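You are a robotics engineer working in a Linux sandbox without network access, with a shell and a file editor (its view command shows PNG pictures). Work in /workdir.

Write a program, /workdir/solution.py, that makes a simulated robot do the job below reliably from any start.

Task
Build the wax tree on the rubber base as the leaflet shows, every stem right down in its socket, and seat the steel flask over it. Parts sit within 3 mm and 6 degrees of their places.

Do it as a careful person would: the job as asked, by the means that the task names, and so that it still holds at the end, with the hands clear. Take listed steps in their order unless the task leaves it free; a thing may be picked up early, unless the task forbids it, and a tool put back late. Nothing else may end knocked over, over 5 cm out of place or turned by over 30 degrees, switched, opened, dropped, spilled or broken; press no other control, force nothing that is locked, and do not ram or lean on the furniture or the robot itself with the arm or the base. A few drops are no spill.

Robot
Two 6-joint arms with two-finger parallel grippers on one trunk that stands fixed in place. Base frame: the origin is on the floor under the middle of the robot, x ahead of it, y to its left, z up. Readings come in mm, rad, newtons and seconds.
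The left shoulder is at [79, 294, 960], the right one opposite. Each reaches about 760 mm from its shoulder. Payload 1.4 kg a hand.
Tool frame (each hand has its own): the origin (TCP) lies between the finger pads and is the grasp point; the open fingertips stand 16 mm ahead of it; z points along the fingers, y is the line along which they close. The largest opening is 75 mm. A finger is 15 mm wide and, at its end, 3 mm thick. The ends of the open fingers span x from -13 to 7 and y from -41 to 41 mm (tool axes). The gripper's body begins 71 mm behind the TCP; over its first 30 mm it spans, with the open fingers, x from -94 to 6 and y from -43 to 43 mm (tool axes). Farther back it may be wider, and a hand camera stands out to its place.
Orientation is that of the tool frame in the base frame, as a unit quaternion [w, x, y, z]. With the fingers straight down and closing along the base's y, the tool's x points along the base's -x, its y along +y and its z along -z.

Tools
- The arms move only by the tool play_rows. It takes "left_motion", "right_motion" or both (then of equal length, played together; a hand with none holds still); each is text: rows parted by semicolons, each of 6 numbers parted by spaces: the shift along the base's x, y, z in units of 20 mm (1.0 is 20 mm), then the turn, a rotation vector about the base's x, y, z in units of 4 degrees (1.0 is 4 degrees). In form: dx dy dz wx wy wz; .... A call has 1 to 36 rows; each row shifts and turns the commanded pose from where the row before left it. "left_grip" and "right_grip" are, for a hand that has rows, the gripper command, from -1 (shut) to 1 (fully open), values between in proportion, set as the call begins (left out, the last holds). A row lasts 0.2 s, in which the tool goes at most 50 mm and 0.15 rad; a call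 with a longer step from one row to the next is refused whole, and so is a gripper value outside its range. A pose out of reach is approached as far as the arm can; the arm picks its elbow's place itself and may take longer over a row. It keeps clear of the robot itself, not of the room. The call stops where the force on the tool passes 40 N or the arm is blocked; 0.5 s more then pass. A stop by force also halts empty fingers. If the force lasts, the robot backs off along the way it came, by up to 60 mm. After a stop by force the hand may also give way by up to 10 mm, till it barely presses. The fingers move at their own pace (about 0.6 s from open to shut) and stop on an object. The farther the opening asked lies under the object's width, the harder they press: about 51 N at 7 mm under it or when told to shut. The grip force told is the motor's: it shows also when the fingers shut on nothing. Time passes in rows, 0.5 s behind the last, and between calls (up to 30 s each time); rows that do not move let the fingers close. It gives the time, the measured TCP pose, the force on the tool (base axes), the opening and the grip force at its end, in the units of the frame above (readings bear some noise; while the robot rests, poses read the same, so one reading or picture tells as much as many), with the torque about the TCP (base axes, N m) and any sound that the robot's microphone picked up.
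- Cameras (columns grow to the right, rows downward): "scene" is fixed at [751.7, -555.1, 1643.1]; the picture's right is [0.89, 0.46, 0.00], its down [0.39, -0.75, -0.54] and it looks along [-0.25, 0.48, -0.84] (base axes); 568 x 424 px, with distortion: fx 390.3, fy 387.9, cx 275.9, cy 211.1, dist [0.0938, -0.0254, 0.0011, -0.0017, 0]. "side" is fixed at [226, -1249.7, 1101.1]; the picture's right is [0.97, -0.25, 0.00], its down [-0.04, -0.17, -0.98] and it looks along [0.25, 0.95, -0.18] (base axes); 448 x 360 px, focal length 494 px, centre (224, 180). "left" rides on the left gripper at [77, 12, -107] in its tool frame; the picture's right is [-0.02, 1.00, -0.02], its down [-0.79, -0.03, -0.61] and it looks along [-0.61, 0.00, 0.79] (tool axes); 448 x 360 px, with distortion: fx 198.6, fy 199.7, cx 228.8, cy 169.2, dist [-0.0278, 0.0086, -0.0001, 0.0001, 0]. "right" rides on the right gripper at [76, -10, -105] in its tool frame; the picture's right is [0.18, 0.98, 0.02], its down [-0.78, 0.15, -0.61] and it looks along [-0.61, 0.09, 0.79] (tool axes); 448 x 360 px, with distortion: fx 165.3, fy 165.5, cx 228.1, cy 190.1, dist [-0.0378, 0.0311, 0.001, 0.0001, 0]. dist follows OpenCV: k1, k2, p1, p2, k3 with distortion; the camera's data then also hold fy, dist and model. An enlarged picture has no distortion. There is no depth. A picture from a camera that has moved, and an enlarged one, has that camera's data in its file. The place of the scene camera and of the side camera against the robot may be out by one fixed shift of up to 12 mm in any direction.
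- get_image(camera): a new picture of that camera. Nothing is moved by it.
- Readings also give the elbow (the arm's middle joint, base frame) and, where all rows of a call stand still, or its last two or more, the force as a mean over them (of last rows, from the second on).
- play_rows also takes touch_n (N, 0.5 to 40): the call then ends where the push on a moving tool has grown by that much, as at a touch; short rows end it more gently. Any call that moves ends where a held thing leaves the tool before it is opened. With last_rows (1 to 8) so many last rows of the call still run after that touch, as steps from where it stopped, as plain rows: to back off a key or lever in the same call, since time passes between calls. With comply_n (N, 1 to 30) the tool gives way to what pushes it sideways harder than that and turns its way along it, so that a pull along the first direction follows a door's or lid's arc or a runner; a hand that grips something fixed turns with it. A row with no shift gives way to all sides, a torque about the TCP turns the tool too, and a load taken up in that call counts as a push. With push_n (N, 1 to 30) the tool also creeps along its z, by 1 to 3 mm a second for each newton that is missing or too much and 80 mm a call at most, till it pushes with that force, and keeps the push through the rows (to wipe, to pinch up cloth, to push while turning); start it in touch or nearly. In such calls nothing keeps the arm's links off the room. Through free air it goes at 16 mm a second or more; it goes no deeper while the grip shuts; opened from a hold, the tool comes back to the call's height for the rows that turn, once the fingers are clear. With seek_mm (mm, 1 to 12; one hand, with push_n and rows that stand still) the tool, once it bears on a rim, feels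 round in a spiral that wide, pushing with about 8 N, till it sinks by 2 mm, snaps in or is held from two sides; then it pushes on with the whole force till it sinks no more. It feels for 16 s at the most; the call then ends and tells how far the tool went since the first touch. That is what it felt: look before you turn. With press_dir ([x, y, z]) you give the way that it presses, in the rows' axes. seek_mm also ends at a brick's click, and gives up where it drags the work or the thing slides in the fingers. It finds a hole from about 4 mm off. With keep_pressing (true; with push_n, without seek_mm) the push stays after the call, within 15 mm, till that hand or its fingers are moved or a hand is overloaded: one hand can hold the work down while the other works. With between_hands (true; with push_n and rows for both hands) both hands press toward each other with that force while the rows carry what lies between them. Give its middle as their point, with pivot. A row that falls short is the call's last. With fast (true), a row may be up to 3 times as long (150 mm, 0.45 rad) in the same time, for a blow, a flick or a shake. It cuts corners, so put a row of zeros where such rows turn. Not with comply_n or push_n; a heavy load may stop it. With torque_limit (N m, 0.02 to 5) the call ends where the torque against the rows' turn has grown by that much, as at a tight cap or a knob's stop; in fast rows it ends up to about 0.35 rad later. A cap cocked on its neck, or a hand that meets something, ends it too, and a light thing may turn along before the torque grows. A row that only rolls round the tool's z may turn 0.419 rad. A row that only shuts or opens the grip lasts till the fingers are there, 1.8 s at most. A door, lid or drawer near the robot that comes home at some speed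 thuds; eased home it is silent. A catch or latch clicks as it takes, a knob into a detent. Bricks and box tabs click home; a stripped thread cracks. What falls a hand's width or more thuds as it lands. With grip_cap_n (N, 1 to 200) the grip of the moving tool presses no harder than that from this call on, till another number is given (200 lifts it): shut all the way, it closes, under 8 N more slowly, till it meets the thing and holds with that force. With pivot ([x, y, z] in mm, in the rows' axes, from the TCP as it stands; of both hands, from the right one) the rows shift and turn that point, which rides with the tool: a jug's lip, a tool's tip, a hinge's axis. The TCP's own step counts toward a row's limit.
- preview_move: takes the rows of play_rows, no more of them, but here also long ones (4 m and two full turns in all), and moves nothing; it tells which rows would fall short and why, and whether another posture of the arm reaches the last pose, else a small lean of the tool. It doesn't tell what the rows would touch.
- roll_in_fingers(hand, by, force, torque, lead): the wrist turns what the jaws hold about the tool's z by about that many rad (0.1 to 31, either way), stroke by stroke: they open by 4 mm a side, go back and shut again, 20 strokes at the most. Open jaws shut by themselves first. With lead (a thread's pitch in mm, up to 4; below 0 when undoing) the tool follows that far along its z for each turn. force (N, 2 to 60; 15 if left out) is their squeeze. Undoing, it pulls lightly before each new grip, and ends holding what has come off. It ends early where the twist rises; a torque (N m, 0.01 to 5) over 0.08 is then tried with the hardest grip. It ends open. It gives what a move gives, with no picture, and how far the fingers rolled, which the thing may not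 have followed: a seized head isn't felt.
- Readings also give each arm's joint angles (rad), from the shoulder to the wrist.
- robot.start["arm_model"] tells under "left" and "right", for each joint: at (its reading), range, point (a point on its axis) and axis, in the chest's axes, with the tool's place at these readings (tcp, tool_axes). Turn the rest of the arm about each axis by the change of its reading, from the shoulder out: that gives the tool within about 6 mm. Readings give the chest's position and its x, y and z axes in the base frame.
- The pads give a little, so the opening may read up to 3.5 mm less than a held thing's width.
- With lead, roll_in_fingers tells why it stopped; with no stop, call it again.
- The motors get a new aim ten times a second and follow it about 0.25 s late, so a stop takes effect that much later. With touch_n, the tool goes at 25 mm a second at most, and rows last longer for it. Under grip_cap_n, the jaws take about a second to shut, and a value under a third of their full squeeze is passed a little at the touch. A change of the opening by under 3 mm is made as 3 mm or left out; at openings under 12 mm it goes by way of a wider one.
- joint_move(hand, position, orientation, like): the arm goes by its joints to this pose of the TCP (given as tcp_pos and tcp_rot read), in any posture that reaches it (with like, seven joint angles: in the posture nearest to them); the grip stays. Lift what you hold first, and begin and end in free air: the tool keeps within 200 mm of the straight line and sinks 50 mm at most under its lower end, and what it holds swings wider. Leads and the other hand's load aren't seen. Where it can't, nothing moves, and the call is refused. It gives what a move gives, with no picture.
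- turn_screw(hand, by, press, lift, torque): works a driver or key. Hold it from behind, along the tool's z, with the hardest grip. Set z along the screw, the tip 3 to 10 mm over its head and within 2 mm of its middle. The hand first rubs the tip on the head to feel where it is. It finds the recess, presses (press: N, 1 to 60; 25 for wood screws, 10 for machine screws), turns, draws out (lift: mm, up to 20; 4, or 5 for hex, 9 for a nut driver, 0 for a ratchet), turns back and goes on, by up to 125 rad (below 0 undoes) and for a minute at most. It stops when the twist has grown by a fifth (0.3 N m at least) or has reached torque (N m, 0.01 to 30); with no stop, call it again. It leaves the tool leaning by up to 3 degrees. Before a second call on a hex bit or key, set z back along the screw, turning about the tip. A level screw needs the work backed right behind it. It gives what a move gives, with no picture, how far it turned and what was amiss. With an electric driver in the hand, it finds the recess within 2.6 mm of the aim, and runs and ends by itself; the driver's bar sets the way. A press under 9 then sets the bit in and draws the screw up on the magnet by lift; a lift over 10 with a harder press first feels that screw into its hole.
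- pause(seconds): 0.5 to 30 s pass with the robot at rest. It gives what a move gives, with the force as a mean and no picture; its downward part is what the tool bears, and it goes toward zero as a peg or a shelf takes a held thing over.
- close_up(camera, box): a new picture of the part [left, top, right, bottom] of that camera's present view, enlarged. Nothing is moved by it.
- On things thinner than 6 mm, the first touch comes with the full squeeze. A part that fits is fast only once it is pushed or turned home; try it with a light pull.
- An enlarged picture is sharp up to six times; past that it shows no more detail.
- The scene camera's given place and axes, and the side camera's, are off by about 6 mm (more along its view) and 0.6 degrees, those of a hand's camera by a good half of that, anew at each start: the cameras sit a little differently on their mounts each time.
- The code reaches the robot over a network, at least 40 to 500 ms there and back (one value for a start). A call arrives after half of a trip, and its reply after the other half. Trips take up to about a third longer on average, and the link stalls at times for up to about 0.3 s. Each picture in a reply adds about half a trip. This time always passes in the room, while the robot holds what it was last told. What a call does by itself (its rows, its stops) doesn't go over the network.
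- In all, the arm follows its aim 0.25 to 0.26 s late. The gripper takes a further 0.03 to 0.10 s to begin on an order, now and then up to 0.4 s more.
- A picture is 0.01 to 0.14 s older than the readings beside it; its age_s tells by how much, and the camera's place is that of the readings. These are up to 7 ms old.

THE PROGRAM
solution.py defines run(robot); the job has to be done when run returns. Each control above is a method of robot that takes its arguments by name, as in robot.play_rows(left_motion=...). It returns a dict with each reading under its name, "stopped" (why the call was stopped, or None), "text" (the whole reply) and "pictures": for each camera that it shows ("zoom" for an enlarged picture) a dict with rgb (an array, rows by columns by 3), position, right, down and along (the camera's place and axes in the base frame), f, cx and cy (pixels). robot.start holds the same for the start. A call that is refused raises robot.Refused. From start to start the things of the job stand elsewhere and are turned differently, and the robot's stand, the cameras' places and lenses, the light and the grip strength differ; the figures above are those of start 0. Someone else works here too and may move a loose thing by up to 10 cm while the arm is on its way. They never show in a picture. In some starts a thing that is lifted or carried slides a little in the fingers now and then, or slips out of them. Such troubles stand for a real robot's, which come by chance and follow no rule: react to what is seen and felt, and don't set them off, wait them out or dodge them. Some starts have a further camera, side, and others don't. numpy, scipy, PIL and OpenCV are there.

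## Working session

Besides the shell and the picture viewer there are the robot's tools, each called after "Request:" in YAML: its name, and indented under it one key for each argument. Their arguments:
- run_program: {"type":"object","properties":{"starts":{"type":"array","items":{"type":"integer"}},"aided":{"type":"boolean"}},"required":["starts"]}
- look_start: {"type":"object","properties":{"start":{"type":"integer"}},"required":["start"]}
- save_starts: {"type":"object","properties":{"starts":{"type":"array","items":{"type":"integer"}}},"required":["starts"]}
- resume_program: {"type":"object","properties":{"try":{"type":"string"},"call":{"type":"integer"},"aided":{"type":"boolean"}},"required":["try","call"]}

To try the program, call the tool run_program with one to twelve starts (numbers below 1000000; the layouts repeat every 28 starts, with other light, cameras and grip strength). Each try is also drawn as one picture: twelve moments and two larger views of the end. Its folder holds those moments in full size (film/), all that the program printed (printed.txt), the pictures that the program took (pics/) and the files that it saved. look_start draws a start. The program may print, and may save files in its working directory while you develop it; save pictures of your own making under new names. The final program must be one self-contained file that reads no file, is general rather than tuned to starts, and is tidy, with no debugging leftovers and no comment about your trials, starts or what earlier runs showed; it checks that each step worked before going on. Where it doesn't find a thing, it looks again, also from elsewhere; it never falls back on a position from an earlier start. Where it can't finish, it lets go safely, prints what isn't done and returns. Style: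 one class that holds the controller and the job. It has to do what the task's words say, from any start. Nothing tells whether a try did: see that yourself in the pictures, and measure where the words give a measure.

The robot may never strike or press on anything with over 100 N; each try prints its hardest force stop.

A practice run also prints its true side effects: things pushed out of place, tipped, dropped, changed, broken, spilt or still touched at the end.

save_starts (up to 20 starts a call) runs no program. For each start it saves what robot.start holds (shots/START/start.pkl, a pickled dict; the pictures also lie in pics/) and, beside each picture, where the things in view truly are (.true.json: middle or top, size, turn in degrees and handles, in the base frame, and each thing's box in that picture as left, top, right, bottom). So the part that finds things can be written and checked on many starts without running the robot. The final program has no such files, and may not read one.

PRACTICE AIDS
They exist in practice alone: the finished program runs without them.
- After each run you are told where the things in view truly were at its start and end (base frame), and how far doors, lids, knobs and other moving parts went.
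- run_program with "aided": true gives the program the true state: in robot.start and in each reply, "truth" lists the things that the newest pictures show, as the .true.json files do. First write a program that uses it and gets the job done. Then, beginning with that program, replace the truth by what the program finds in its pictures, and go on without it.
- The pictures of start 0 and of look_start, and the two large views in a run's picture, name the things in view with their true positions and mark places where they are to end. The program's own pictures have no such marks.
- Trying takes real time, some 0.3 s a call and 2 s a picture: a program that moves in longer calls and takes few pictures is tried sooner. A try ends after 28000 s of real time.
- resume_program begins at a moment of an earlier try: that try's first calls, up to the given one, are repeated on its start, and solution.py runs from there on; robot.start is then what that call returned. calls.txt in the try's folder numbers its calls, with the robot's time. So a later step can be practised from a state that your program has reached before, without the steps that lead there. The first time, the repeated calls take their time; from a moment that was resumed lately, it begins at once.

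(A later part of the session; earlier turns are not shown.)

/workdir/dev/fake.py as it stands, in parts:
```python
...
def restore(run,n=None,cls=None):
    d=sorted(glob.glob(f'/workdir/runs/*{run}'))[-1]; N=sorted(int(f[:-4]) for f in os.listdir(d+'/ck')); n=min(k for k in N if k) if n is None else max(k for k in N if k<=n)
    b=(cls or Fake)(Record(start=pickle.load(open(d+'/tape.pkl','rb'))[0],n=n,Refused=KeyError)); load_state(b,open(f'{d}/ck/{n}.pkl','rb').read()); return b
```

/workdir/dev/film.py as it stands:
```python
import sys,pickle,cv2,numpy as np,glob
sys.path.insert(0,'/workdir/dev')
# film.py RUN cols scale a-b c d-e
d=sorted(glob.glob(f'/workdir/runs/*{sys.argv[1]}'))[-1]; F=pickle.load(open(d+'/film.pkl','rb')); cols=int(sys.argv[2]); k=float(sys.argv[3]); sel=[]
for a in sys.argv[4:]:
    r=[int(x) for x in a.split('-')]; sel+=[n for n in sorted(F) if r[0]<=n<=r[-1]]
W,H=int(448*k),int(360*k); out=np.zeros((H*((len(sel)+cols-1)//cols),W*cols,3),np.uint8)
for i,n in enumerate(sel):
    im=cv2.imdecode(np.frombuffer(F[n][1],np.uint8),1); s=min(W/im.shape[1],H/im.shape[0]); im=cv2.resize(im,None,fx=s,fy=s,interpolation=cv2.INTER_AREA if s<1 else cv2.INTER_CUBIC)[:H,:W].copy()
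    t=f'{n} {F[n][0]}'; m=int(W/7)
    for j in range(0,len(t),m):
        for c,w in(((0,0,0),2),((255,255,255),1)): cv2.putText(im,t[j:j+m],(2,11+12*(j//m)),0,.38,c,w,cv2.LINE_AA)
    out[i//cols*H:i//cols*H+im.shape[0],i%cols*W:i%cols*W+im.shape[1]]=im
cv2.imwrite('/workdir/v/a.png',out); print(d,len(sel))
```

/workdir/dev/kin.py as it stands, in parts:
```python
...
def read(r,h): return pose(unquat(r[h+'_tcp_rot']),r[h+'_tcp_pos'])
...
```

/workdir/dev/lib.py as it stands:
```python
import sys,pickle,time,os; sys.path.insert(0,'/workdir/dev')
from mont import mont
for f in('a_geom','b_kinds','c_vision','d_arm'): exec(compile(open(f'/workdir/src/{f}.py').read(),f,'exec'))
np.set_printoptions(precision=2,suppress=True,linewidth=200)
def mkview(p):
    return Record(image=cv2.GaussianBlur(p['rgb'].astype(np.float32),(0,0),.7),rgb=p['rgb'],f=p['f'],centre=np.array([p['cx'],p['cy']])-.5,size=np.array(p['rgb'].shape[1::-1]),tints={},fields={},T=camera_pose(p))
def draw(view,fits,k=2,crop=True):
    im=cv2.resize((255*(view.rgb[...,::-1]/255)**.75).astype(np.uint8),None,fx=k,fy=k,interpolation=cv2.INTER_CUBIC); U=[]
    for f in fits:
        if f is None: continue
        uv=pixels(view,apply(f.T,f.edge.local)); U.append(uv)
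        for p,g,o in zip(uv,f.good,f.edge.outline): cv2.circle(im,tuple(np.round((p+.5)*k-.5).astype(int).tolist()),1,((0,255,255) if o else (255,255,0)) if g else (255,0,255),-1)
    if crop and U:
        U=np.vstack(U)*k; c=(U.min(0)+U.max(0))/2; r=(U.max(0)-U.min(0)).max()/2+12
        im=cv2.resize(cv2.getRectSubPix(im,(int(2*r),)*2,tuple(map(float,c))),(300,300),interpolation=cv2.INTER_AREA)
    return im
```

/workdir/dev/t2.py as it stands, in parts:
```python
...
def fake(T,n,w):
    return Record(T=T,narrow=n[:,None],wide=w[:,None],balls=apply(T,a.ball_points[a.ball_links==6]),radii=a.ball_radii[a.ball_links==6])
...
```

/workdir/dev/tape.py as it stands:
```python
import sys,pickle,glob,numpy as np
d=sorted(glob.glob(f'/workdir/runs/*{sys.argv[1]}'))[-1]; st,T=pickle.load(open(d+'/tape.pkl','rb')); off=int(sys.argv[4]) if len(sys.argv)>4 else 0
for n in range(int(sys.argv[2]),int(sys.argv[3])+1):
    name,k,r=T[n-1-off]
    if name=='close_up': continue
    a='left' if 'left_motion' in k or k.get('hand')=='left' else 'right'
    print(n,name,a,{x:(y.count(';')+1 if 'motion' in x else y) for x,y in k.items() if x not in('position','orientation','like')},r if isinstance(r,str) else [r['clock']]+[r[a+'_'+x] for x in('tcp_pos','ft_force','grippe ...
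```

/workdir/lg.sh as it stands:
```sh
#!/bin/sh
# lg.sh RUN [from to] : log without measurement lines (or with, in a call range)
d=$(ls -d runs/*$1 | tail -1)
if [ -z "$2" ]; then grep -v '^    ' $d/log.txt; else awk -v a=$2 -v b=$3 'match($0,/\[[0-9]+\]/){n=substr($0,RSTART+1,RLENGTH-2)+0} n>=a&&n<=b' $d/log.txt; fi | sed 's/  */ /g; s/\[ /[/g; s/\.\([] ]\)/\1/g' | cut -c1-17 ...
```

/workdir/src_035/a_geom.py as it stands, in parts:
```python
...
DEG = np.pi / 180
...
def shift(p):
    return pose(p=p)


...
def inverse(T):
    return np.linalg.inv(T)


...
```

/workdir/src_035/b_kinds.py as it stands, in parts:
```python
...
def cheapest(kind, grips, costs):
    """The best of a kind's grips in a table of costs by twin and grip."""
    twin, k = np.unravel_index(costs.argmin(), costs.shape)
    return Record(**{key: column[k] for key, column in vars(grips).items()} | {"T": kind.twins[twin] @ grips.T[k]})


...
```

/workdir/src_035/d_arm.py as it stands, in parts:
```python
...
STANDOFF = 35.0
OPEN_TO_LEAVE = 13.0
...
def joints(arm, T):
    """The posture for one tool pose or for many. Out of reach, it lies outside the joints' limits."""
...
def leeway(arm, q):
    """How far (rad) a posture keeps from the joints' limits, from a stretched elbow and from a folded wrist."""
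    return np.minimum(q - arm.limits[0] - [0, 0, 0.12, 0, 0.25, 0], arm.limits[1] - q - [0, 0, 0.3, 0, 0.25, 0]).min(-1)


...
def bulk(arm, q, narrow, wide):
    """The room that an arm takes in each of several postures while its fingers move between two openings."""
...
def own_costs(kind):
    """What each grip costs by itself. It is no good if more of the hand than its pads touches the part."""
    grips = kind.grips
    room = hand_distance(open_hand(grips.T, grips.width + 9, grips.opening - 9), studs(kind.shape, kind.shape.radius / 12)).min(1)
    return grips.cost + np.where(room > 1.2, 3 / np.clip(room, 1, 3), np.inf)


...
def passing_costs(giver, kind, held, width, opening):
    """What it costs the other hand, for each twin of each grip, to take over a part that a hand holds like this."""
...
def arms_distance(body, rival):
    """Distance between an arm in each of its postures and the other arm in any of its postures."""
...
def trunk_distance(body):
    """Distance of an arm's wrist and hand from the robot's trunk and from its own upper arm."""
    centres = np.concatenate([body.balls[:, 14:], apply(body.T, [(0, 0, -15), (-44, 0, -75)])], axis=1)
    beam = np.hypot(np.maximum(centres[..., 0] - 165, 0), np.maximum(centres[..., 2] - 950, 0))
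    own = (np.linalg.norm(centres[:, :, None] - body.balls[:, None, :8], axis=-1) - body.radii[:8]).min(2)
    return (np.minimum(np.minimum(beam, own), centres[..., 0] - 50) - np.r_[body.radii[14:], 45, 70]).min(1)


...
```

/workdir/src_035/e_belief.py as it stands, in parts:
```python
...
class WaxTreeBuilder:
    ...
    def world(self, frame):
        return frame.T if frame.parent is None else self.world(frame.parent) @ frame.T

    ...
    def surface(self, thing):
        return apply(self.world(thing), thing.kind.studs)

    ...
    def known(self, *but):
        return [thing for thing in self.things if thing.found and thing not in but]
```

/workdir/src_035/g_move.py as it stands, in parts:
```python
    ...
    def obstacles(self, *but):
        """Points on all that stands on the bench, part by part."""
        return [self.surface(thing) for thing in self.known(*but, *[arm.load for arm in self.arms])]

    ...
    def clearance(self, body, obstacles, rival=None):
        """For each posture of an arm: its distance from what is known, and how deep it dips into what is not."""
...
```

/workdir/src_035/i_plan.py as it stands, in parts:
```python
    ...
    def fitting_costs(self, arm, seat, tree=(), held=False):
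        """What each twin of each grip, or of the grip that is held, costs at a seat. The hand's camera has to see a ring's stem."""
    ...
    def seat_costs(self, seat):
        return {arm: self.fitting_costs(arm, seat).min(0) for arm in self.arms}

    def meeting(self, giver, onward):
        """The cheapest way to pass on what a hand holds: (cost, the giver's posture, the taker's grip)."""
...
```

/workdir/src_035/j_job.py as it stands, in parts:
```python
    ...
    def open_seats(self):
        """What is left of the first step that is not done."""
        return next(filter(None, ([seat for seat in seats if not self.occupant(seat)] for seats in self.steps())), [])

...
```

```bash
cd /workdir; export OMP_NUM_THREADS=1 OPENBLAS_NUM_THREADS=1; cat > dev/why3.py <<'E'
exec(open('/workdir/dev/fake.py').read())
b=restore(sys.argv[1],int(sys.argv[2]))
for s in b.open_seats():
  k=s.kind; T=b.world(s); print('seat',T[:3,3].round(),T[:3,2].round(2))
  for a in b.arms:
    tools=(T@k.twins[:,None]@k.grips.T).reshape(-1,4,4); R=lambda v:np.resize(v,len(tools)); own=R(own_costs(k))
    st=joints(a,np.array([tools,tools@shift(-STANDOFF*Z),shift((s.clear+22)*T[:3,2])@tools])); lw=leeway(a,st); I=np.flatnonzero((lw.min(0)>.02)&~R(k.grips.rough)&np.isfinite(own))
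    print(' ',a.name,len(I),'best cost',(b.fitting_costs(a,s).ravel()+own).min().round(1))
    if not len(I): continue
    B=[bulk(a,q[I],R(k.grips.width)[I],R(k.grips.width)[I]+OPEN_TO_LEAVE) for q in st]
    C=np.array([b.clearance(x,b.obstacles()) for x in B]); C0=np.array([b.clearance(x,[])[0] for x in B]); tr=np.array([trunk_distance(x) for x in B])
    for n in np.argsort(-C[:,0].min(0))[:2]:
        i=I[n]; w=C[:,0,n].argmin(); o=min(b.known(),key=lambda t:b.clearance(B[w],[b.surface(t)])[0][n])
        print('    p',round(np.arcsin(-tools[i,2,2])/DEG),st[0,i].round(2),'lw',lw[:,i].round(2),'room',C[:,0,n].round(),'bare',C0[:,n].round(),'trunk',tr[:,n].round(),'dip',C[:,1,n].round(),o.kind.name)
E
python3 dev/why3.py 035_start44 880; python3 dev/why3.py 035_start53 860; python3 dev/why3.py 035_start33 990
```

```text
seat [410.  25. 812.] [ 0.43 -0.38  0.82]
  left 49 best cost 10.3
    p 85 [-0.67 -0.64  0.85  1.28 -0.01  0.06] lw [0.54 0.44 0.38] room [15. 19. 38.] bare [ 82. 117. 106.] trunk [158. 140. 129.] dip [0. 0. 0.] hub
    p 85 [-0.67 -0.67  0.9   1.27 -0.01  0.07] lw [0.56 0.45 0.4 ] room [14. 14. 33.] bare [ 84. 119. 108.] trunk [160. 142. 132.] dip [0. 0. 0.] hub
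  right 105 best cost 5.0
    p 85 [ 0.67 -0.62  0.81  1.37 -0.08  1.4 ] lw [0.39 0.28 0.3 ] room [15. 19. 38.] bare [ 82. 117. 106.] trunk [152. 151. 164.] dip [0. 0. 0.] hub
    p 75 [ 0.56 -0.5   0.65  1.5   0.25  1.28] lw [0.26 0.12 0.13] room [14. 26. 34.] bare [ 87. 121. 111.] trunk [162. 157. 158.] dip [0. 0. 0.] hub
seat [ 321. -206.  815.] [-0.48  0.31  0.82]
  left 49 best cost 4.0
    p 65 [-1.13 -0.45  0.46  1.18  0.22 -0.52] lw [0.31 0.37 0.43] room [ 9. 12. 11.] bare [25. 12. 11.] trunk [25. 12. 11.] dip [0. 0. 0.] sprue
    p 65 [-1.13 -0.45  0.49  1.16  0.22 -0.52] lw [0.34 0.4  0.45] room [ 8. 12. 11.] bare [25. 12. 11.] trunk [25. 12. 11.] dip [0. 0. 0.] sprue
  right 121 best cost 4.0
    p 75 [ 0.67 -1.5   2.22  0.77 -0.25 -1.91] lw [0.1  0.14 0.17] room [14. 19. 13.] bare [27. 19. 13.] trunk [27. 19. 13.] dip [0. 0. 0.] base
    p 75 [ 0.67 -1.48  2.24  0.74 -0.25 -1.91] lw [0.1  0.14 0.17] room [14. 19. 13.] bare [27. 19. 13.] trunk [27. 19. 13.] dip [0. 0. 0.] base
seat [ 449. -244.  819.] [-0.52 -0.24  0.82]
  left 0 best cost inf
  right 49 best cost 2.9
    p 35 [ 0.01 -1.37  2.34 -0.32  0.34 -0.25] lw [0.19 0.11 0.16] room [16. 45. 34.] bare [70. 90. 94.] trunk [109.  92. 102.] dip [0. 0. 0.] hub
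    p 55 [ 0.08 -1.31  2.    0.3   0.2  -0.3 ] lw [0.53 0.5  0.51] room [16. 35. 33.] bare [ 82. 108. 106.] trunk [126. 108. 111.] dip [0. 0. 0.] hub
```

```bash
cd /workdir; for s in 44 53 33; do echo == $s; ./lg.sh 035_start$s | grep -v "dock\|fit \[\|closed\|turn\|bearings\|SEARCH" | grep -B4 -A17 -m1 ASIDE | cut -c1-110; done; python3 dev/film.py 035_start44 5 0.5 874-880 906-913;
```

```text
== 44
PICK wide band [585 271 753] left 7.9 [-0 0 -1 5 0 14] pitch 89
 in hand [2.7 -0.2 0.9 -0.3 0.3 -0.3]
 ck [890]
 direct inf passing inf
ASIDE wide band 1.0646216999165623
 ck [897]
TROUBLE [903] a wide band was missing
 ck [903]
costs [18] [18]
PICK wide band [319 -2 745] left 3.0 [0.2 0.2 1 9.3 4 33.5] pitch 68
 in hand [2.1 1.9 1.8 -2.9 1.2 1.3]
 ck [923]
 direct inf passing inf
ASIDE wide band 0.9607195018549978
 ck [928]
TROUBLE [932] a wide band was missing
 ck [932]
costs [18] [18]
PICK wide band [291 -61 741] left 3.0 [0.2 0.2 1 5.8 4 33.2] pitch 69
 in hand [1.8 1.4 -0 -3.9 -0.1 1.1]
 ck [950]
 direct inf passing inf
== 53
PICK wide band [463 43 757] right 7.9 [0.2 0 -1 -0 0 15 ] pitch 80
 in hand [0.8 -0.5 0.3 -2.4 -4.5 -1 ]
 ck [728]
 direct inf passing inf
ASIDE wide band 1.028610504494393
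 ck [735]
costs [6] [6 40]
PICK wide band [515 40 757] left 7.9 [-0.2 -0 -1 0 -0 15 ] pitch 80
 in hand [-0.2 0.4 0.8 -2.2 2.7 -1.8]
 ck [757]
 direct 2.0 passing inf
INSERT wide band left [0.3 0.49 0.82]
 ck [801]
TROUBLE [820] a wide band was missing
 ck [820]
costs [15] [15]
PICK wide band [298 -52 753] left 3.0 [0.2 -0.2 1 9.3 -4 33.5] pitch 74
 in hand [2.5 -2 1.6 2.6 -0.1 0.1]
 ck [836]
 direct inf passing inf
ASIDE wide band 0.9668730313094956
 ck [842]
== 33
PICK wide band [462 134 762] left 7.9 [-0.3 0 -0.9 5 -0 14 ] pitch 71
 in hand [0.2 0.4 0.4 0.7 4.7 -0.5]
 ck [969]
 direct inf passing inf
ASIDE wide band 0.9703871328540422
 ck [975]
TROUBLE [982] a wide band was missing
 ck [982]
costs [14] [14]
PICK wide band [354 13 753] left 3.0 [-0.2 -0.2 1 -0.8 -4 33.2] pitch 56
TROUBLE [988] the wide band lies otherwise than it seemed
 ck [988]
costs [23] [23]
PICK wide band [360 2 744] left 7.9 [0.9 0 -0.3 5 0 14 ] pitch 86
 in hand [1.5 0.7 0.6 1.3 2.3 0.4]
 ck [1006]
 direct inf passing inf
ASIDE wide band 1.3477889349444783
 ck [1014]
TROUBLE [1019] a wide band was missing
 ck [1019]
costs [30] [30]
/workdir/runs/035_start44 9
```

View /workdir/v/a.png

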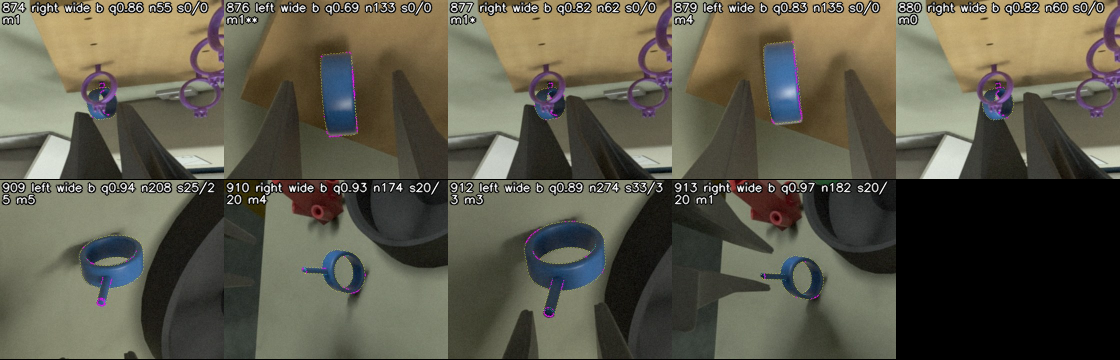

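```bash
cd /workdir; export OMP_NUM_THREADS=1 OPENBLAS_NUM_THREADS=1; cat > dev/why4.py <<'E'
exec(open('/workdir/dev/fake.py').read())
for arg in sys.argv[1:]:
  r,n=arg.split(':'); b=restore(r,int(n)); a=next(a for a in b.arms if a.load); t=a.load; s=t.bound_for; k=t.kind; T=b.world(s)
  print('==',arg,a.name,'width',a.width,'rough',a.grip.rough,'seat',T[:3,2].round(2),s in b.open_seats())
  tools=T@k.twins@inverse(t.T); st=joints(a,np.array([tools,tools@shift(-STANDOFF*Z),shift((s.clear+22)*T[:3,2])@tools])); lw=leeway(a,st)
  B=[bulk(a,q,a.width,a.width+OPEN_TO_LEAVE) for q in st]; C=np.array([b.clearance(x,b.obstacles()) for x in B]); tr=np.array([trunk_distance(x) for x in B])
  for i in range(len(tools)): print('  ',st[0,i].round(2),'lw',lw[:,i].round(2),'room',C[:,0,i].round(),'trunk',tr[:,i].round())
  on=b.seat_costs(s)[a.other]; pc=passing_costs(a,k,t.T,a.width,min(a.grip.opening,OPEN_TO_LEAVE)); p0=passing_costs(a,k,inverse(a.grip.T),a.grip.width,min(a.grip.opening,OPEN_TO_LEAVE))
  print('   onward',on.min().round(1),np.isfinite(on).sum(),'pass',pc.min().round(1),np.isfinite(pc).sum(),(pc+on).min().round(1),'nominal',p0.min().round(1),np.isfinite(p0).sum(),(p0+on).min().round(1),'meeting',b.meeting(a,on)[0])
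E
python3 dev/why4.py 035_start44:890 035_start44:923 035_start44:950 035_start53:728 035_start53:836 035_start33:969 035_start33:1006
```

```text
== 035_start44:890 left width 7.6 rough False seat [ 0.43 -0.39  0.82] True
   [-0.68  0.34 -0.8   2.65  0.03  0.04] lw [-0.95 -1.16 -1.12] room [-15. -48. -43.] trunk [-15. -48. -43.]
   [-0.67 -0.07 -0.18  2.44  0.03 -3.09] lw [-1.06 -1.06 -1.06] room [-3. -4. -4.] trunk [51. 27. 31.]
   onward 3.6 36 pass 9.1 6 inf nominal 7.2 28 inf meeting inf
== 035_start44:923 left width 1.8 rough True seat [ 0.43 -0.39  0.81] True
   [-0.7   0.37  1.26 -2.43 -0.18  1.56] lw [-1.2  -1.25 -1.16] room [-155. -180. -131.] trunk [ 5. -2. 11.]
   [-0.59  0.66  0.53 -2.28  0.09 -1.68] lw [-1.05 -0.93 -1.05] room [-204. -235. -180.] trunk [28. 47. 28.]
   onward 3.8 36 pass 2.6 297 6.8 nominal 2.6 306 6.8 meeting inf
== 035_start44:950 left width 1.6 rough True seat [ 0.43 -0.39  0.82] True
   [-0.67  0.39  1.22 -2.43 -0.22  1.53] lw [-1.18 -1.22 -1.14] room [-160. -186. -136.] trunk [ 5. -1. 10.]
   [-0.61  0.64  0.58 -2.3   0.12 -1.67] lw [-1.04 -0.96 -1.04] room [-203. -234. -179.] trunk [25. 38. 26.]
   onward 3.9 36 pass 2.6 297 7.0 nominal 2.6 298 7.0 meeting inf
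== 035_start53:728 right width 7.5 rough False seat [-0.49  0.28  0.83] True
   [ 0.91 -1.32  2.34  0.49 -0.69 -1.72] lw [0.16 0.21 0.2 ] room [ -6. -24. -20.] trunk [ -6. -24. -20.]
   [ 0.48 -1.56  2.24  0.57 -0.39  0.91] lw [0.27 0.31 0.3 ] room [10. -1. -0.] trunk [14. -1. -0.]
   onward 3.3 7 pass 7.1 18 inf nominal 6.2 39 inf meeting inf
== 035_start53:836 left width 1.8 rough True seat [-0.48  0.31  0.82] True
   [-1.01  1.71 -2.9  -1.04 -0.47  1.93] lw [-3.05 -3.4  -2.76] room [-105. -121.  -84.] trunk [-105. -121.  -70.]
   [-1.01  1.68 -2.39 -1.34 -0.02 -1.17] lw [-2.54 -2.89 -2.25] room [-83. -76. -85.] trunk [-36. -66. -42.]
   onward 2.5 22 pass 2.6 299 5.6 nominal 2.6 306 5.6 meeting inf
== 035_start33:969 left width 7.6 rough False seat [-0.52 -0.24  0.82] True
   [-1.11  0.37 -1.03  2.18  0.88 -1.53] lw [-1.2  -1.26 -1.26] room [32.  8. 16.] trunk [32.  8. 16.]
   [-1.11  0.41 -1.13  2.28  0.35  1.59] lw [-1.29 -1.35 -1.33] room [54. 42. 40.] trunk [54. 42. 40.]
   onward 1.4 29 pass 8.1 17 inf nominal 7.2 28 inf meeting inf
== 035_start33:1006 left width 7.6 rough False seat [-0.52 -0.24  0.82] True
   [-1.19  1.4  -1.99 -1.22  1.26 -1.33] lw [-2.15 -2.32 -2.1 ] room [-85. -88. -82.] trunk [-36. -36. -36.]
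   [-0.74  0.78 -1.74  2.79 -0.6  -1.1 ] lw [-1.9  -2.02 -1.84] room [-18. -31. -15.] trunk [-18. -31. -15.]
   onward 1.4 29 pass 8.8 8 inf nominal 7.2 29 10.2 meeting inf
```

```bash
cd /workdir; export OMP_NUM_THREADS=1 OPENBLAS_NUM_THREADS=1; cat > /tmp/m.py <<'E'
exec(open('/workdir/dev/fake.py').read())
b=restore('035_start44',923); giver=b.arms[0]; taker=giver.other; thing=giver.load; self=b
on=b.seat_costs(thing.bound_for)[taker]
costs=passing_costs(giver, thing.kind, thing.T, giver.width, min(giver.grip.opening, OPEN_TO_LEAVE)) + on
offers = np.tile(np.eye(4), (20000, 1, 1))
offers[:, :3, :3] = Rotation.random(len(offers), self.random).as_matrix()
offers[:, :3, 3] = self.random.uniform([280, -150, 80], [520, 150, 320], (len(offers), 3)) + self.bench.T[:3, 3]
giving = joints(giver, np.array([offers, offers @ shift(-STANDOFF * Z)]))
live = leeway(giver, giving).min(0) > 0.25; offers=offers[live]; giving=giving[:,live]; print(live.sum(), giver.limits.round(2)); obstacles=b.obstacles()
for _ in range(40):
    cost, grip = costs.min(), cheapest(thing.kind, thing.kind.grips, costs); costs.flat[costs.argmin()] = np.inf
    taking = joints(taker, np.array([offers @ thing.T @ grip.T @ shift(-back * Z) for back in (0, STANDOFF)]))
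    spare = np.minimum(leeway(taker, taking), leeway(giver, giving)).min(0); R=thing.T@grip.T; n=spare.argmax()
    bodies = bulk(giver, giving[:, n], 0, giver.width), bulk(taker, taking[:, n], 0, 30)
    if _%3==0: print(round(cost,1),R[:3,2].round(2),R[:3,0].round(2),(spare>.1).sum(),spare.max().round(2),giving[0,n].round(1),taking[0,n].round(1),arms_distance(*bodies).min().round())
E
python3 /tmp/m.py
```

```text
1423 [[-3.02 -3.09  0.03 -1.23 -1.47 -2.04]
 [ 2.58  0.51  2.78  1.84  1.6   2.08]]
6.8 [-0.15  0.02 -0.99] [0.02 1.   0.02] 0 -0.44 [-0.3 -0.9  0.8  1.4 -0.7  1.7] [ 0.6  0.6 -0.2 -1.7  0.5 -1.1] 122.0
7.3 [-0.15 -0.32 -0.93] [ 0.04 -0.95  0.32] 0 -0.41 [-0.2 -0.9  1.2  1.1 -0.6 -0.9] [ 0.8  0.7 -0.1 -1.7  0.  -1.9] 115.0
7.6 [-0.15  0.19 -0.97] [0.04 0.98 0.19] 0 -0.17 [-0.5 -0.9  1.7 -0.8 -0.9 -1.5] [-0.  -1.2  1.5  1.4  1.4 -1.7] 122.0
7.8 [-0.15 -0.32 -0.93] [ 0.04 -0.95  0.32] 0 -0.41 [-0.2 -0.9  1.2  1.1 -0.6 -0.9] [ 0.9  0.7 -0.1 -1.7  0.  -1.9] 120.0
8.8 [-0.15  0.02 -0.99] [0.02 1.   0.02] 0 -0.45 [-0.3 -0.9  0.8  1.4 -0.7  1.7] [ 0.6  0.6 -0.2 -1.7  0.5 -1.1] 128.0
10.7 [-0.15  0.19 -0.97] [-0.04 -0.98 -0.19] 0 -0.12 [-0.5 -0.6  1.3 -0.8 -0.9 -1.3] [-0.  -0.6  1.   1.3  1.4  1.1] 123.0
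10.9 [-0.14 -0.48 -0.86] [-0.06  0.88 -0.48] 1 0.15 [-0.9 -1.1  2.1 -0.8 -0.8  1.5] [-0.3 -1.1  2.1  1.4  1.1  0.9] 123.0
11.3 [-0.15  0.19 -0.97] [-0.04 -0.98 -0.19] 0 -0.12 [-0.5 -0.6  1.3 -0.8 -0.9 -1.3] [-0.  -0.7  1.   1.3  1.4  1.1] 123.0
12.8 [-0.14 -0.48 -0.86] [-0.06  0.88 -0.48] 0 0.09 [-0.9 -1.1  2.1 -0.8 -0.8  1.5] [-0.3 -1.2  2.   1.5  1.1  0.9] 124.0
13.1 [-0.15  0.19 -0.97] [-0.04 -0.98 -0.19] 0 -0.11 [-0.5 -0.6  1.3 -0.8 -0.9 -1.3] [-0.  -0.6  1.   1.4  1.4  1.1] 130.0
14.8 [-0.11 -0.75 -0.65] [-0.11  0.66 -0.75] 2 0.21 [-0.9 -1.1  2.1 -0.8 -0.8  1.5] [-0.2 -1.4  2.   1.4  0.8  1.3] 120.0
14.9 [-0.14  0.36 -0.92] [-0.07 -0.93 -0.35] 0 0.05 [-0.5 -0.6  1.3 -0.8 -0.9 -1.3] [-0.  -0.8  1.2  1.1  1.2  1.3] 124.0
15.1 [-0.09 -0.86 -0.51] [-0.12  0.52 -0.85] 2 0.28 [-0.9 -1.4  2.1 -0.2 -0.9  1.7] [-0.  -1.4  2.   1.3  0.9  1.5] 118.0
15.1 [-0.14 -0.48 -0.86] [ 0.06 -0.88  0.48] 0 -0.21 [-0.9 -1.1  2.1 -0.8 -0.8  1.5] [-0.2 -1.4  1.9  1.7  1.2 -2. ] 123.0
```

```bash
cd /workdir; ./lg.sh 035_start50 1050 1100 | grep -v "solita\|hub q" | cut -c1-120; python3 dev/tape.py 035_start50 1070 1097 | cut -c1-150; python3 dev/film.py 035_start50 5 0.5 1068-1098
```

```text
 fit [1051] [-1.1 -0.1 1.3] [-0.5 0.2 -0.2] F [-0 0 0] lag [1.2 -0.8 1 ]
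 fit [1054] [-0.7 -0.1 -0.7] [0.5 -0.9 -0.1] F [-1 1 2] lag [-0.3 0.6 -0.6]
 fit [1059] [-0.2 0.2 -0.2] [0.8 -4.7 0.7] F [-1 -2 -1] lag [0.4 -0.7 0.1]
 ck [1059]
 turn 15.13 9 15.58 9.93
 [1064] left base q0.94 n383 s0/0 m0 [-0.4 5.6 -0.3 0.3 -0 -0.2]
 [1064] left sprue q0.77 n37 s0/0 m1 [0 0.6 1.1 0.3 -0.5 0.1]
 [1064] left signet q0.83 n66 s0/0 m1 [0.4 -0.3 0.8 -0.4 -0.1 -0.3]
 [1064] left signet q0.64 n50 s0/0 m0** [0.1 -0.3 0.7 0 0.1 -0.8]
 [1064] left signet - NO 
 [1064] left signet q0.78 n90 s0/0 m1 [-0.5 -0.7 -0.3 0.2 -0 0.2]
 [1064] left wide b q0.91 n53 s0/0 m0* [-0.7 -0.4 -0.9 -1.8 -0.6 -0.8]
 [1064] left wide b q0.75 n63 s0/0 m2 [-1.2 2 -0.5 -0.1 -0.4 0.5]
 [1064] left wide b q0.99 n86 s0/1 m1 [-1.2 -1.7 -1 0.4 -0.2 0.2]
 [1064] left wide b - NO 
 ck [1068]
costs [16] [16]
PICK flask [778 -196 808] right 6 [-0.9 -0 -0.4 138.7 47 53.4] pitch 22
 [1073] right flask q0.98 n203 s0/0 m5 [-4.8 -8.7 -8.3 -0.9 0.9 -0.5]
 [1074] left flask q0.82 n403 s0/0 m7 [18.8 11.5 2.1 0.6 -1 1.4]
 dock [1074] 0 [-4.4 7.1 -38.1] [-1 0 0] F [0 0 1]
 [1076] right flask q0.96 n183 s0/0 m1 [-1.2 -2.4 0 -0.1 0.2 -0.2]
 [1077] left flask q0.82 n412 s0/0 m1 [0.5 -0.8 -0.8 0 0 0 ]
 dock [1077] 0 [-1.2 2.2 0.1] [-0 -0 -0] F [-6 -0 1]
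 closed 4.7 53.6
 [1080] right flask q0.97 n200 s0/0 m4 [12.5 -0.6 0.3 0 -3.5 -2.3]
 [1081] left flask q0.81 n412 s0/0 m3 [-0.4 0.8 -3.1 0.2 0.4 -0.2]
 in hand [-1.4 -0.5 -1.5 -2 3 -1.7]
 ck [1081]
 direct 1.1 passing inf
INSERT flask right [0 0 1]
TROUBLE [1085] the flask is not where it was
 ck [1085]
 turn 1.55 6 1.78 1.35
 [1087] right flask q0.85 n136 s0/0 m3* [1.7 -9.7 -2.5 -2.4 8.1 -0.1]
SEARCH base
 bearings left False 0
 [1089] left finger q0.95 n531 s0/0 m3 [0 0 1.7 0.1 1.5 -0 ]
 [1089] identify left base [360 177 745] 0.95 True
[1090] !! ["right joints allow a turn about the tool's z of: [1.222, -2.967]", 'heard: thud, thud, thud, thud']
 turn 0.0 0 0.0 0.0
 [1093] left base - NO 
 [1093] left sprue - NO 
 [1093] left hub - NO 
 [1093] left signet - NO 
 [1093] left signet - NO 
 [1093] left signet - NO 
 [1093] left signet - NO 
 [1093] left hub - NO 
 [1093] left wide b - NO 
 [1093] left wide b - NO 
 [1093] left wide b - NO 
 [1093] left wide b - NO 
 [1093] left hub - NO 
 turn 0.0 0 0.0 0.0
 [1098] right base q0.10 n100 s0/0 m0 NO [-0.5 0.5 -1 -0.1 -0.1 0.1]
 [1098] right sprue - NO 
 [1098] right hub - NO 
 [1098] right signet - NO 
 [1098] right signet - NO 
 [1098] right signet - NO 
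 [1098] right signet - NO 
 [1098] right hub - NO 
 [1098] right wide b - NO 
 [1098] right wide b - NO 
 [1098] right wide b - NO 
 [1098] right wide b - NO 
 [1098] right hub - NO 
TROUBLE [1098] the base is not to be seen
 ck [1098]
 turn 0.97 2 1.43 0.97
1070 play_rows left {'left_motion': 36} [1734.9, [659.7, 125.8, 1020.0], [-2.3, 1.6, 1.6], 18.4, 0.0]
1071 play_rows left {'left_motion': 9} [1737.3, [658.7, 108.8, 1049.8], [-2.0, 1.2, 1.2], 18.4, 0.1]
1072 play_rows right {'right_motion': 34} [1744.8, [735.0, -224.3, 898.2], [0.0, 0.3, 0.6], 24.8, 0.0]
1075 play_rows right {'right_motion': 15} [1748.7, [766.9, -236.4, 881.1], [-5.6, -0.1, 1.0], 24.8, 0.1]
1078 play_rows right {'right_motion': 5, 'right_grip': -1.0, 'grip_cap_n': 200} [1750.9, [767.0, -236.7, 881.3], [-2.7, -1.4, 1.7], 4.7, 53.6]
1079 play_rows right {'right_motion': 10} [1753.5, [760.6, -238.6, 884.5], [1.9, 0.9, -2.6], 4.3, 54.1]
1082 play_rows left {'left_motion': 36} [1762.3, [375.6, 285.6, 795.3], [0.4, -0.2, 0.2], 18.4, 0.0]
1083 play_rows left {'left_motion': 16} [1766.1, [270.3, 278.1, 820.6], [0.6, 0.4, -0.6], 18.4, 0.0]
1084 play_rows right {'right_motion': 36} [1774.2, [387.2, 146.2, 1020.5], [-1.9, -3.7, -7.7], 4.0, 53.9]
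1085 play_rows right {'right_motion': 3} [1775.4, [406.6, 168.4, 1017.8], [-2.2, -2.9, -7.3], 4.0, 54.5]
1090 play_rows right {'right_motion': 27} [1784.7, [270.4, -81.4, 993.2], [1.4, 1.2, -4.8], 2.9, 54.3]
1094 play_rows left {'left_motion': 19} [1793.3, [321.6, 229.6, 1011.3], [-1.4, 0.2, -0.7], 18.4, 0.0]
1095 play_rows right {'right_motion': 17} [1797.4, [345.1, 68.2, 860.4], [-0.2, -0.1, -3.4], 2.9, 53.8]
/workdir/runs/035_start50 11
```

View /workdir/v/a.png

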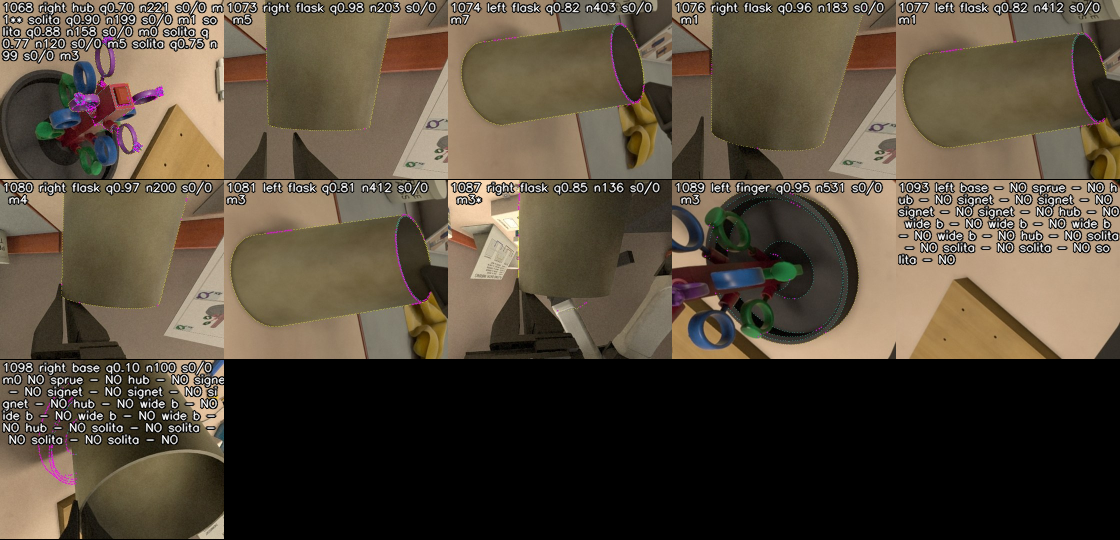

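```bash
cd /workdir; ./lg.sh 035_start45 | grep -v "dock\|fit \[\|ck \[\|closed\|turn\|bearings\|in hand\|costs" | awk '/^site/{print} /\[821\]/{p=1} p' | cut -c1-100 | head -64;  python3 dev/film.py 035_start45 6 0.4 613-614 692-693 1003-1004 1020-1021 1199-1200 1231-1232 1325-1326 1409-1410 1476-1477 1490-1491 1523-1524
```

```text
site [537 -115] 105 38
TROUBLE [821] a wide band was missing
PICK wide band [352 1 739] left 3.0 [-0.9 0 0.3 -15.8 0 21.1] pitch 71
 direct inf passing 14.5
PASS 6.3 90 [469 -99 966] 7.9 [-0 0 -1 5 0 14]
 direct 4.8 passing inf
INSERT wide band right [-0.39 0.42 0.82]
PICK wide band [392 -12 743] left 7.9 [-1 0 -0.2 3 0 21 ] pitch 75
 direct inf passing 13.6
PASS 5.4 29 [510 -120 928] 7.9 [0.3 0 -0.9 10 0 11 ]
 direct 2.5 passing inf
INSERT wide band right [-0.41 -0.39 0.82]
PICK wide band [396 4 740] left 3.0 [0.9 0.2 -0.3 23.9 4 8.3] pitch 70
 direct inf passing 23.0
PASS 14.5 25 [481 142 895] 7.9 [-0.6 0 -0.8 10 0 11 ]
 direct 11.4 passing inf
INSERT wide band right [0.41 -0.41 0.82]
TROUBLE [1004] the hub is not where it was
 tree hub 2.0 0.0 [-0 -0 0 0.1 0 0.2]
 direct 12.1 passing inf
INSERT wide band right [0.41 -0.4 0.82]
TROUBLE [1021] the hub is not where it was
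 tree hub 2.0 0.0 [-0 -0 0 -0 0 0]
 direct 14.3 passing inf
INSERT wide band right [0.4 -0.41 0.82]
 tree wide band 2.0 1.0 [0.5 -0.4 0.1 -1.6 -5.9 -0.4]
 tree wide band 3.0 0.0 [0.5 0.3 0 1 -6.7 -0.7]
 tree wide band 3.0 0.0 [1.1 0 -0.6 0.4 1.8 -1 ]
 tree wide band 3.0 0.0 [-0.2 -0.4 -0.2 -0.3 5.7 -0.9]
PICK hub [406 -144 753] right 16.1 [-0.3 0 -0.9 10.6 0 35.3] pitch 70
 direct 4.3 passing inf
INSERT hub right [0 0 1]
PICK solitaire [461 202 763] right 6.7 [-0.8 0 -0.6 5 0 14 ] pitch 40
 direct 11.6 passing inf
INSERT solitaire right [0.39 -0.43 0.82]
PICK solitaire [513 71 762] left 3.4 [0.6 0.3 -0.7 5 8.2 14.5] pitch 48
TROUBLE [1200] the left hand does not get round the solitaire
PICK solitaire [515 85 762] left 3.4 [0.8 0 -0.6 5 -8.1 14.5] pitch 49
TROUBLE [1232] the solitaire is not where it was
SEARCH solitaire
PICK solitaire [521 143 761] right 6.7 [-0.6 0 -0.8 5 0 14 ] pitch 48
 direct 9.0 passing inf
INSERT solitaire right [0.41 0.4 0.82]
INSPECT solitaire
PICK solitaire [528 98 761] left 6.7 [-0.3 0 -0.9 5 -0 14 ] pitch 72
 direct inf passing inf
ASIDE solitaire 0.9413167467607909
PICK solitaire [514 115 761] right 6.7 [-0.6 0 -0.8 5 0 14 ] pitch 50
TROUBLE [1326] the solitaire is not where it was
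SEARCH solitaire
PICK solitaire [408 -28 751] right 6.7 [-0.5 0 -0.9 5 0 14 ] pitch 53
 direct 3.9 passing inf
INSERT solitaire right [-0.41 -0.4 0.82]
PICK solitaire [479 92 761] right 6.7 [0.6 -0 -0.8 -4 -0 18 ] pitch 53
 direct 2.6 passing inf
INSERT solitaire right [-0.39 0.42 0.82]
TROUBLE [1410] the hub is not where it was
 tree hub 2.0 0.0 [0 0 0 0 0.1 -0.1]
 direct inf passing inf
ASIDE solitaire 1.040415798481757
SEARCH solitaire
TROUBLE [1431] a solitaire was missing
PICK solitaire [383 -56 746] right 6.7 [-0.6 0 -0.8 5 0 14 ] pitch 64
 direct 11.8 passing inf
/workdir/runs/035_start45 22
```

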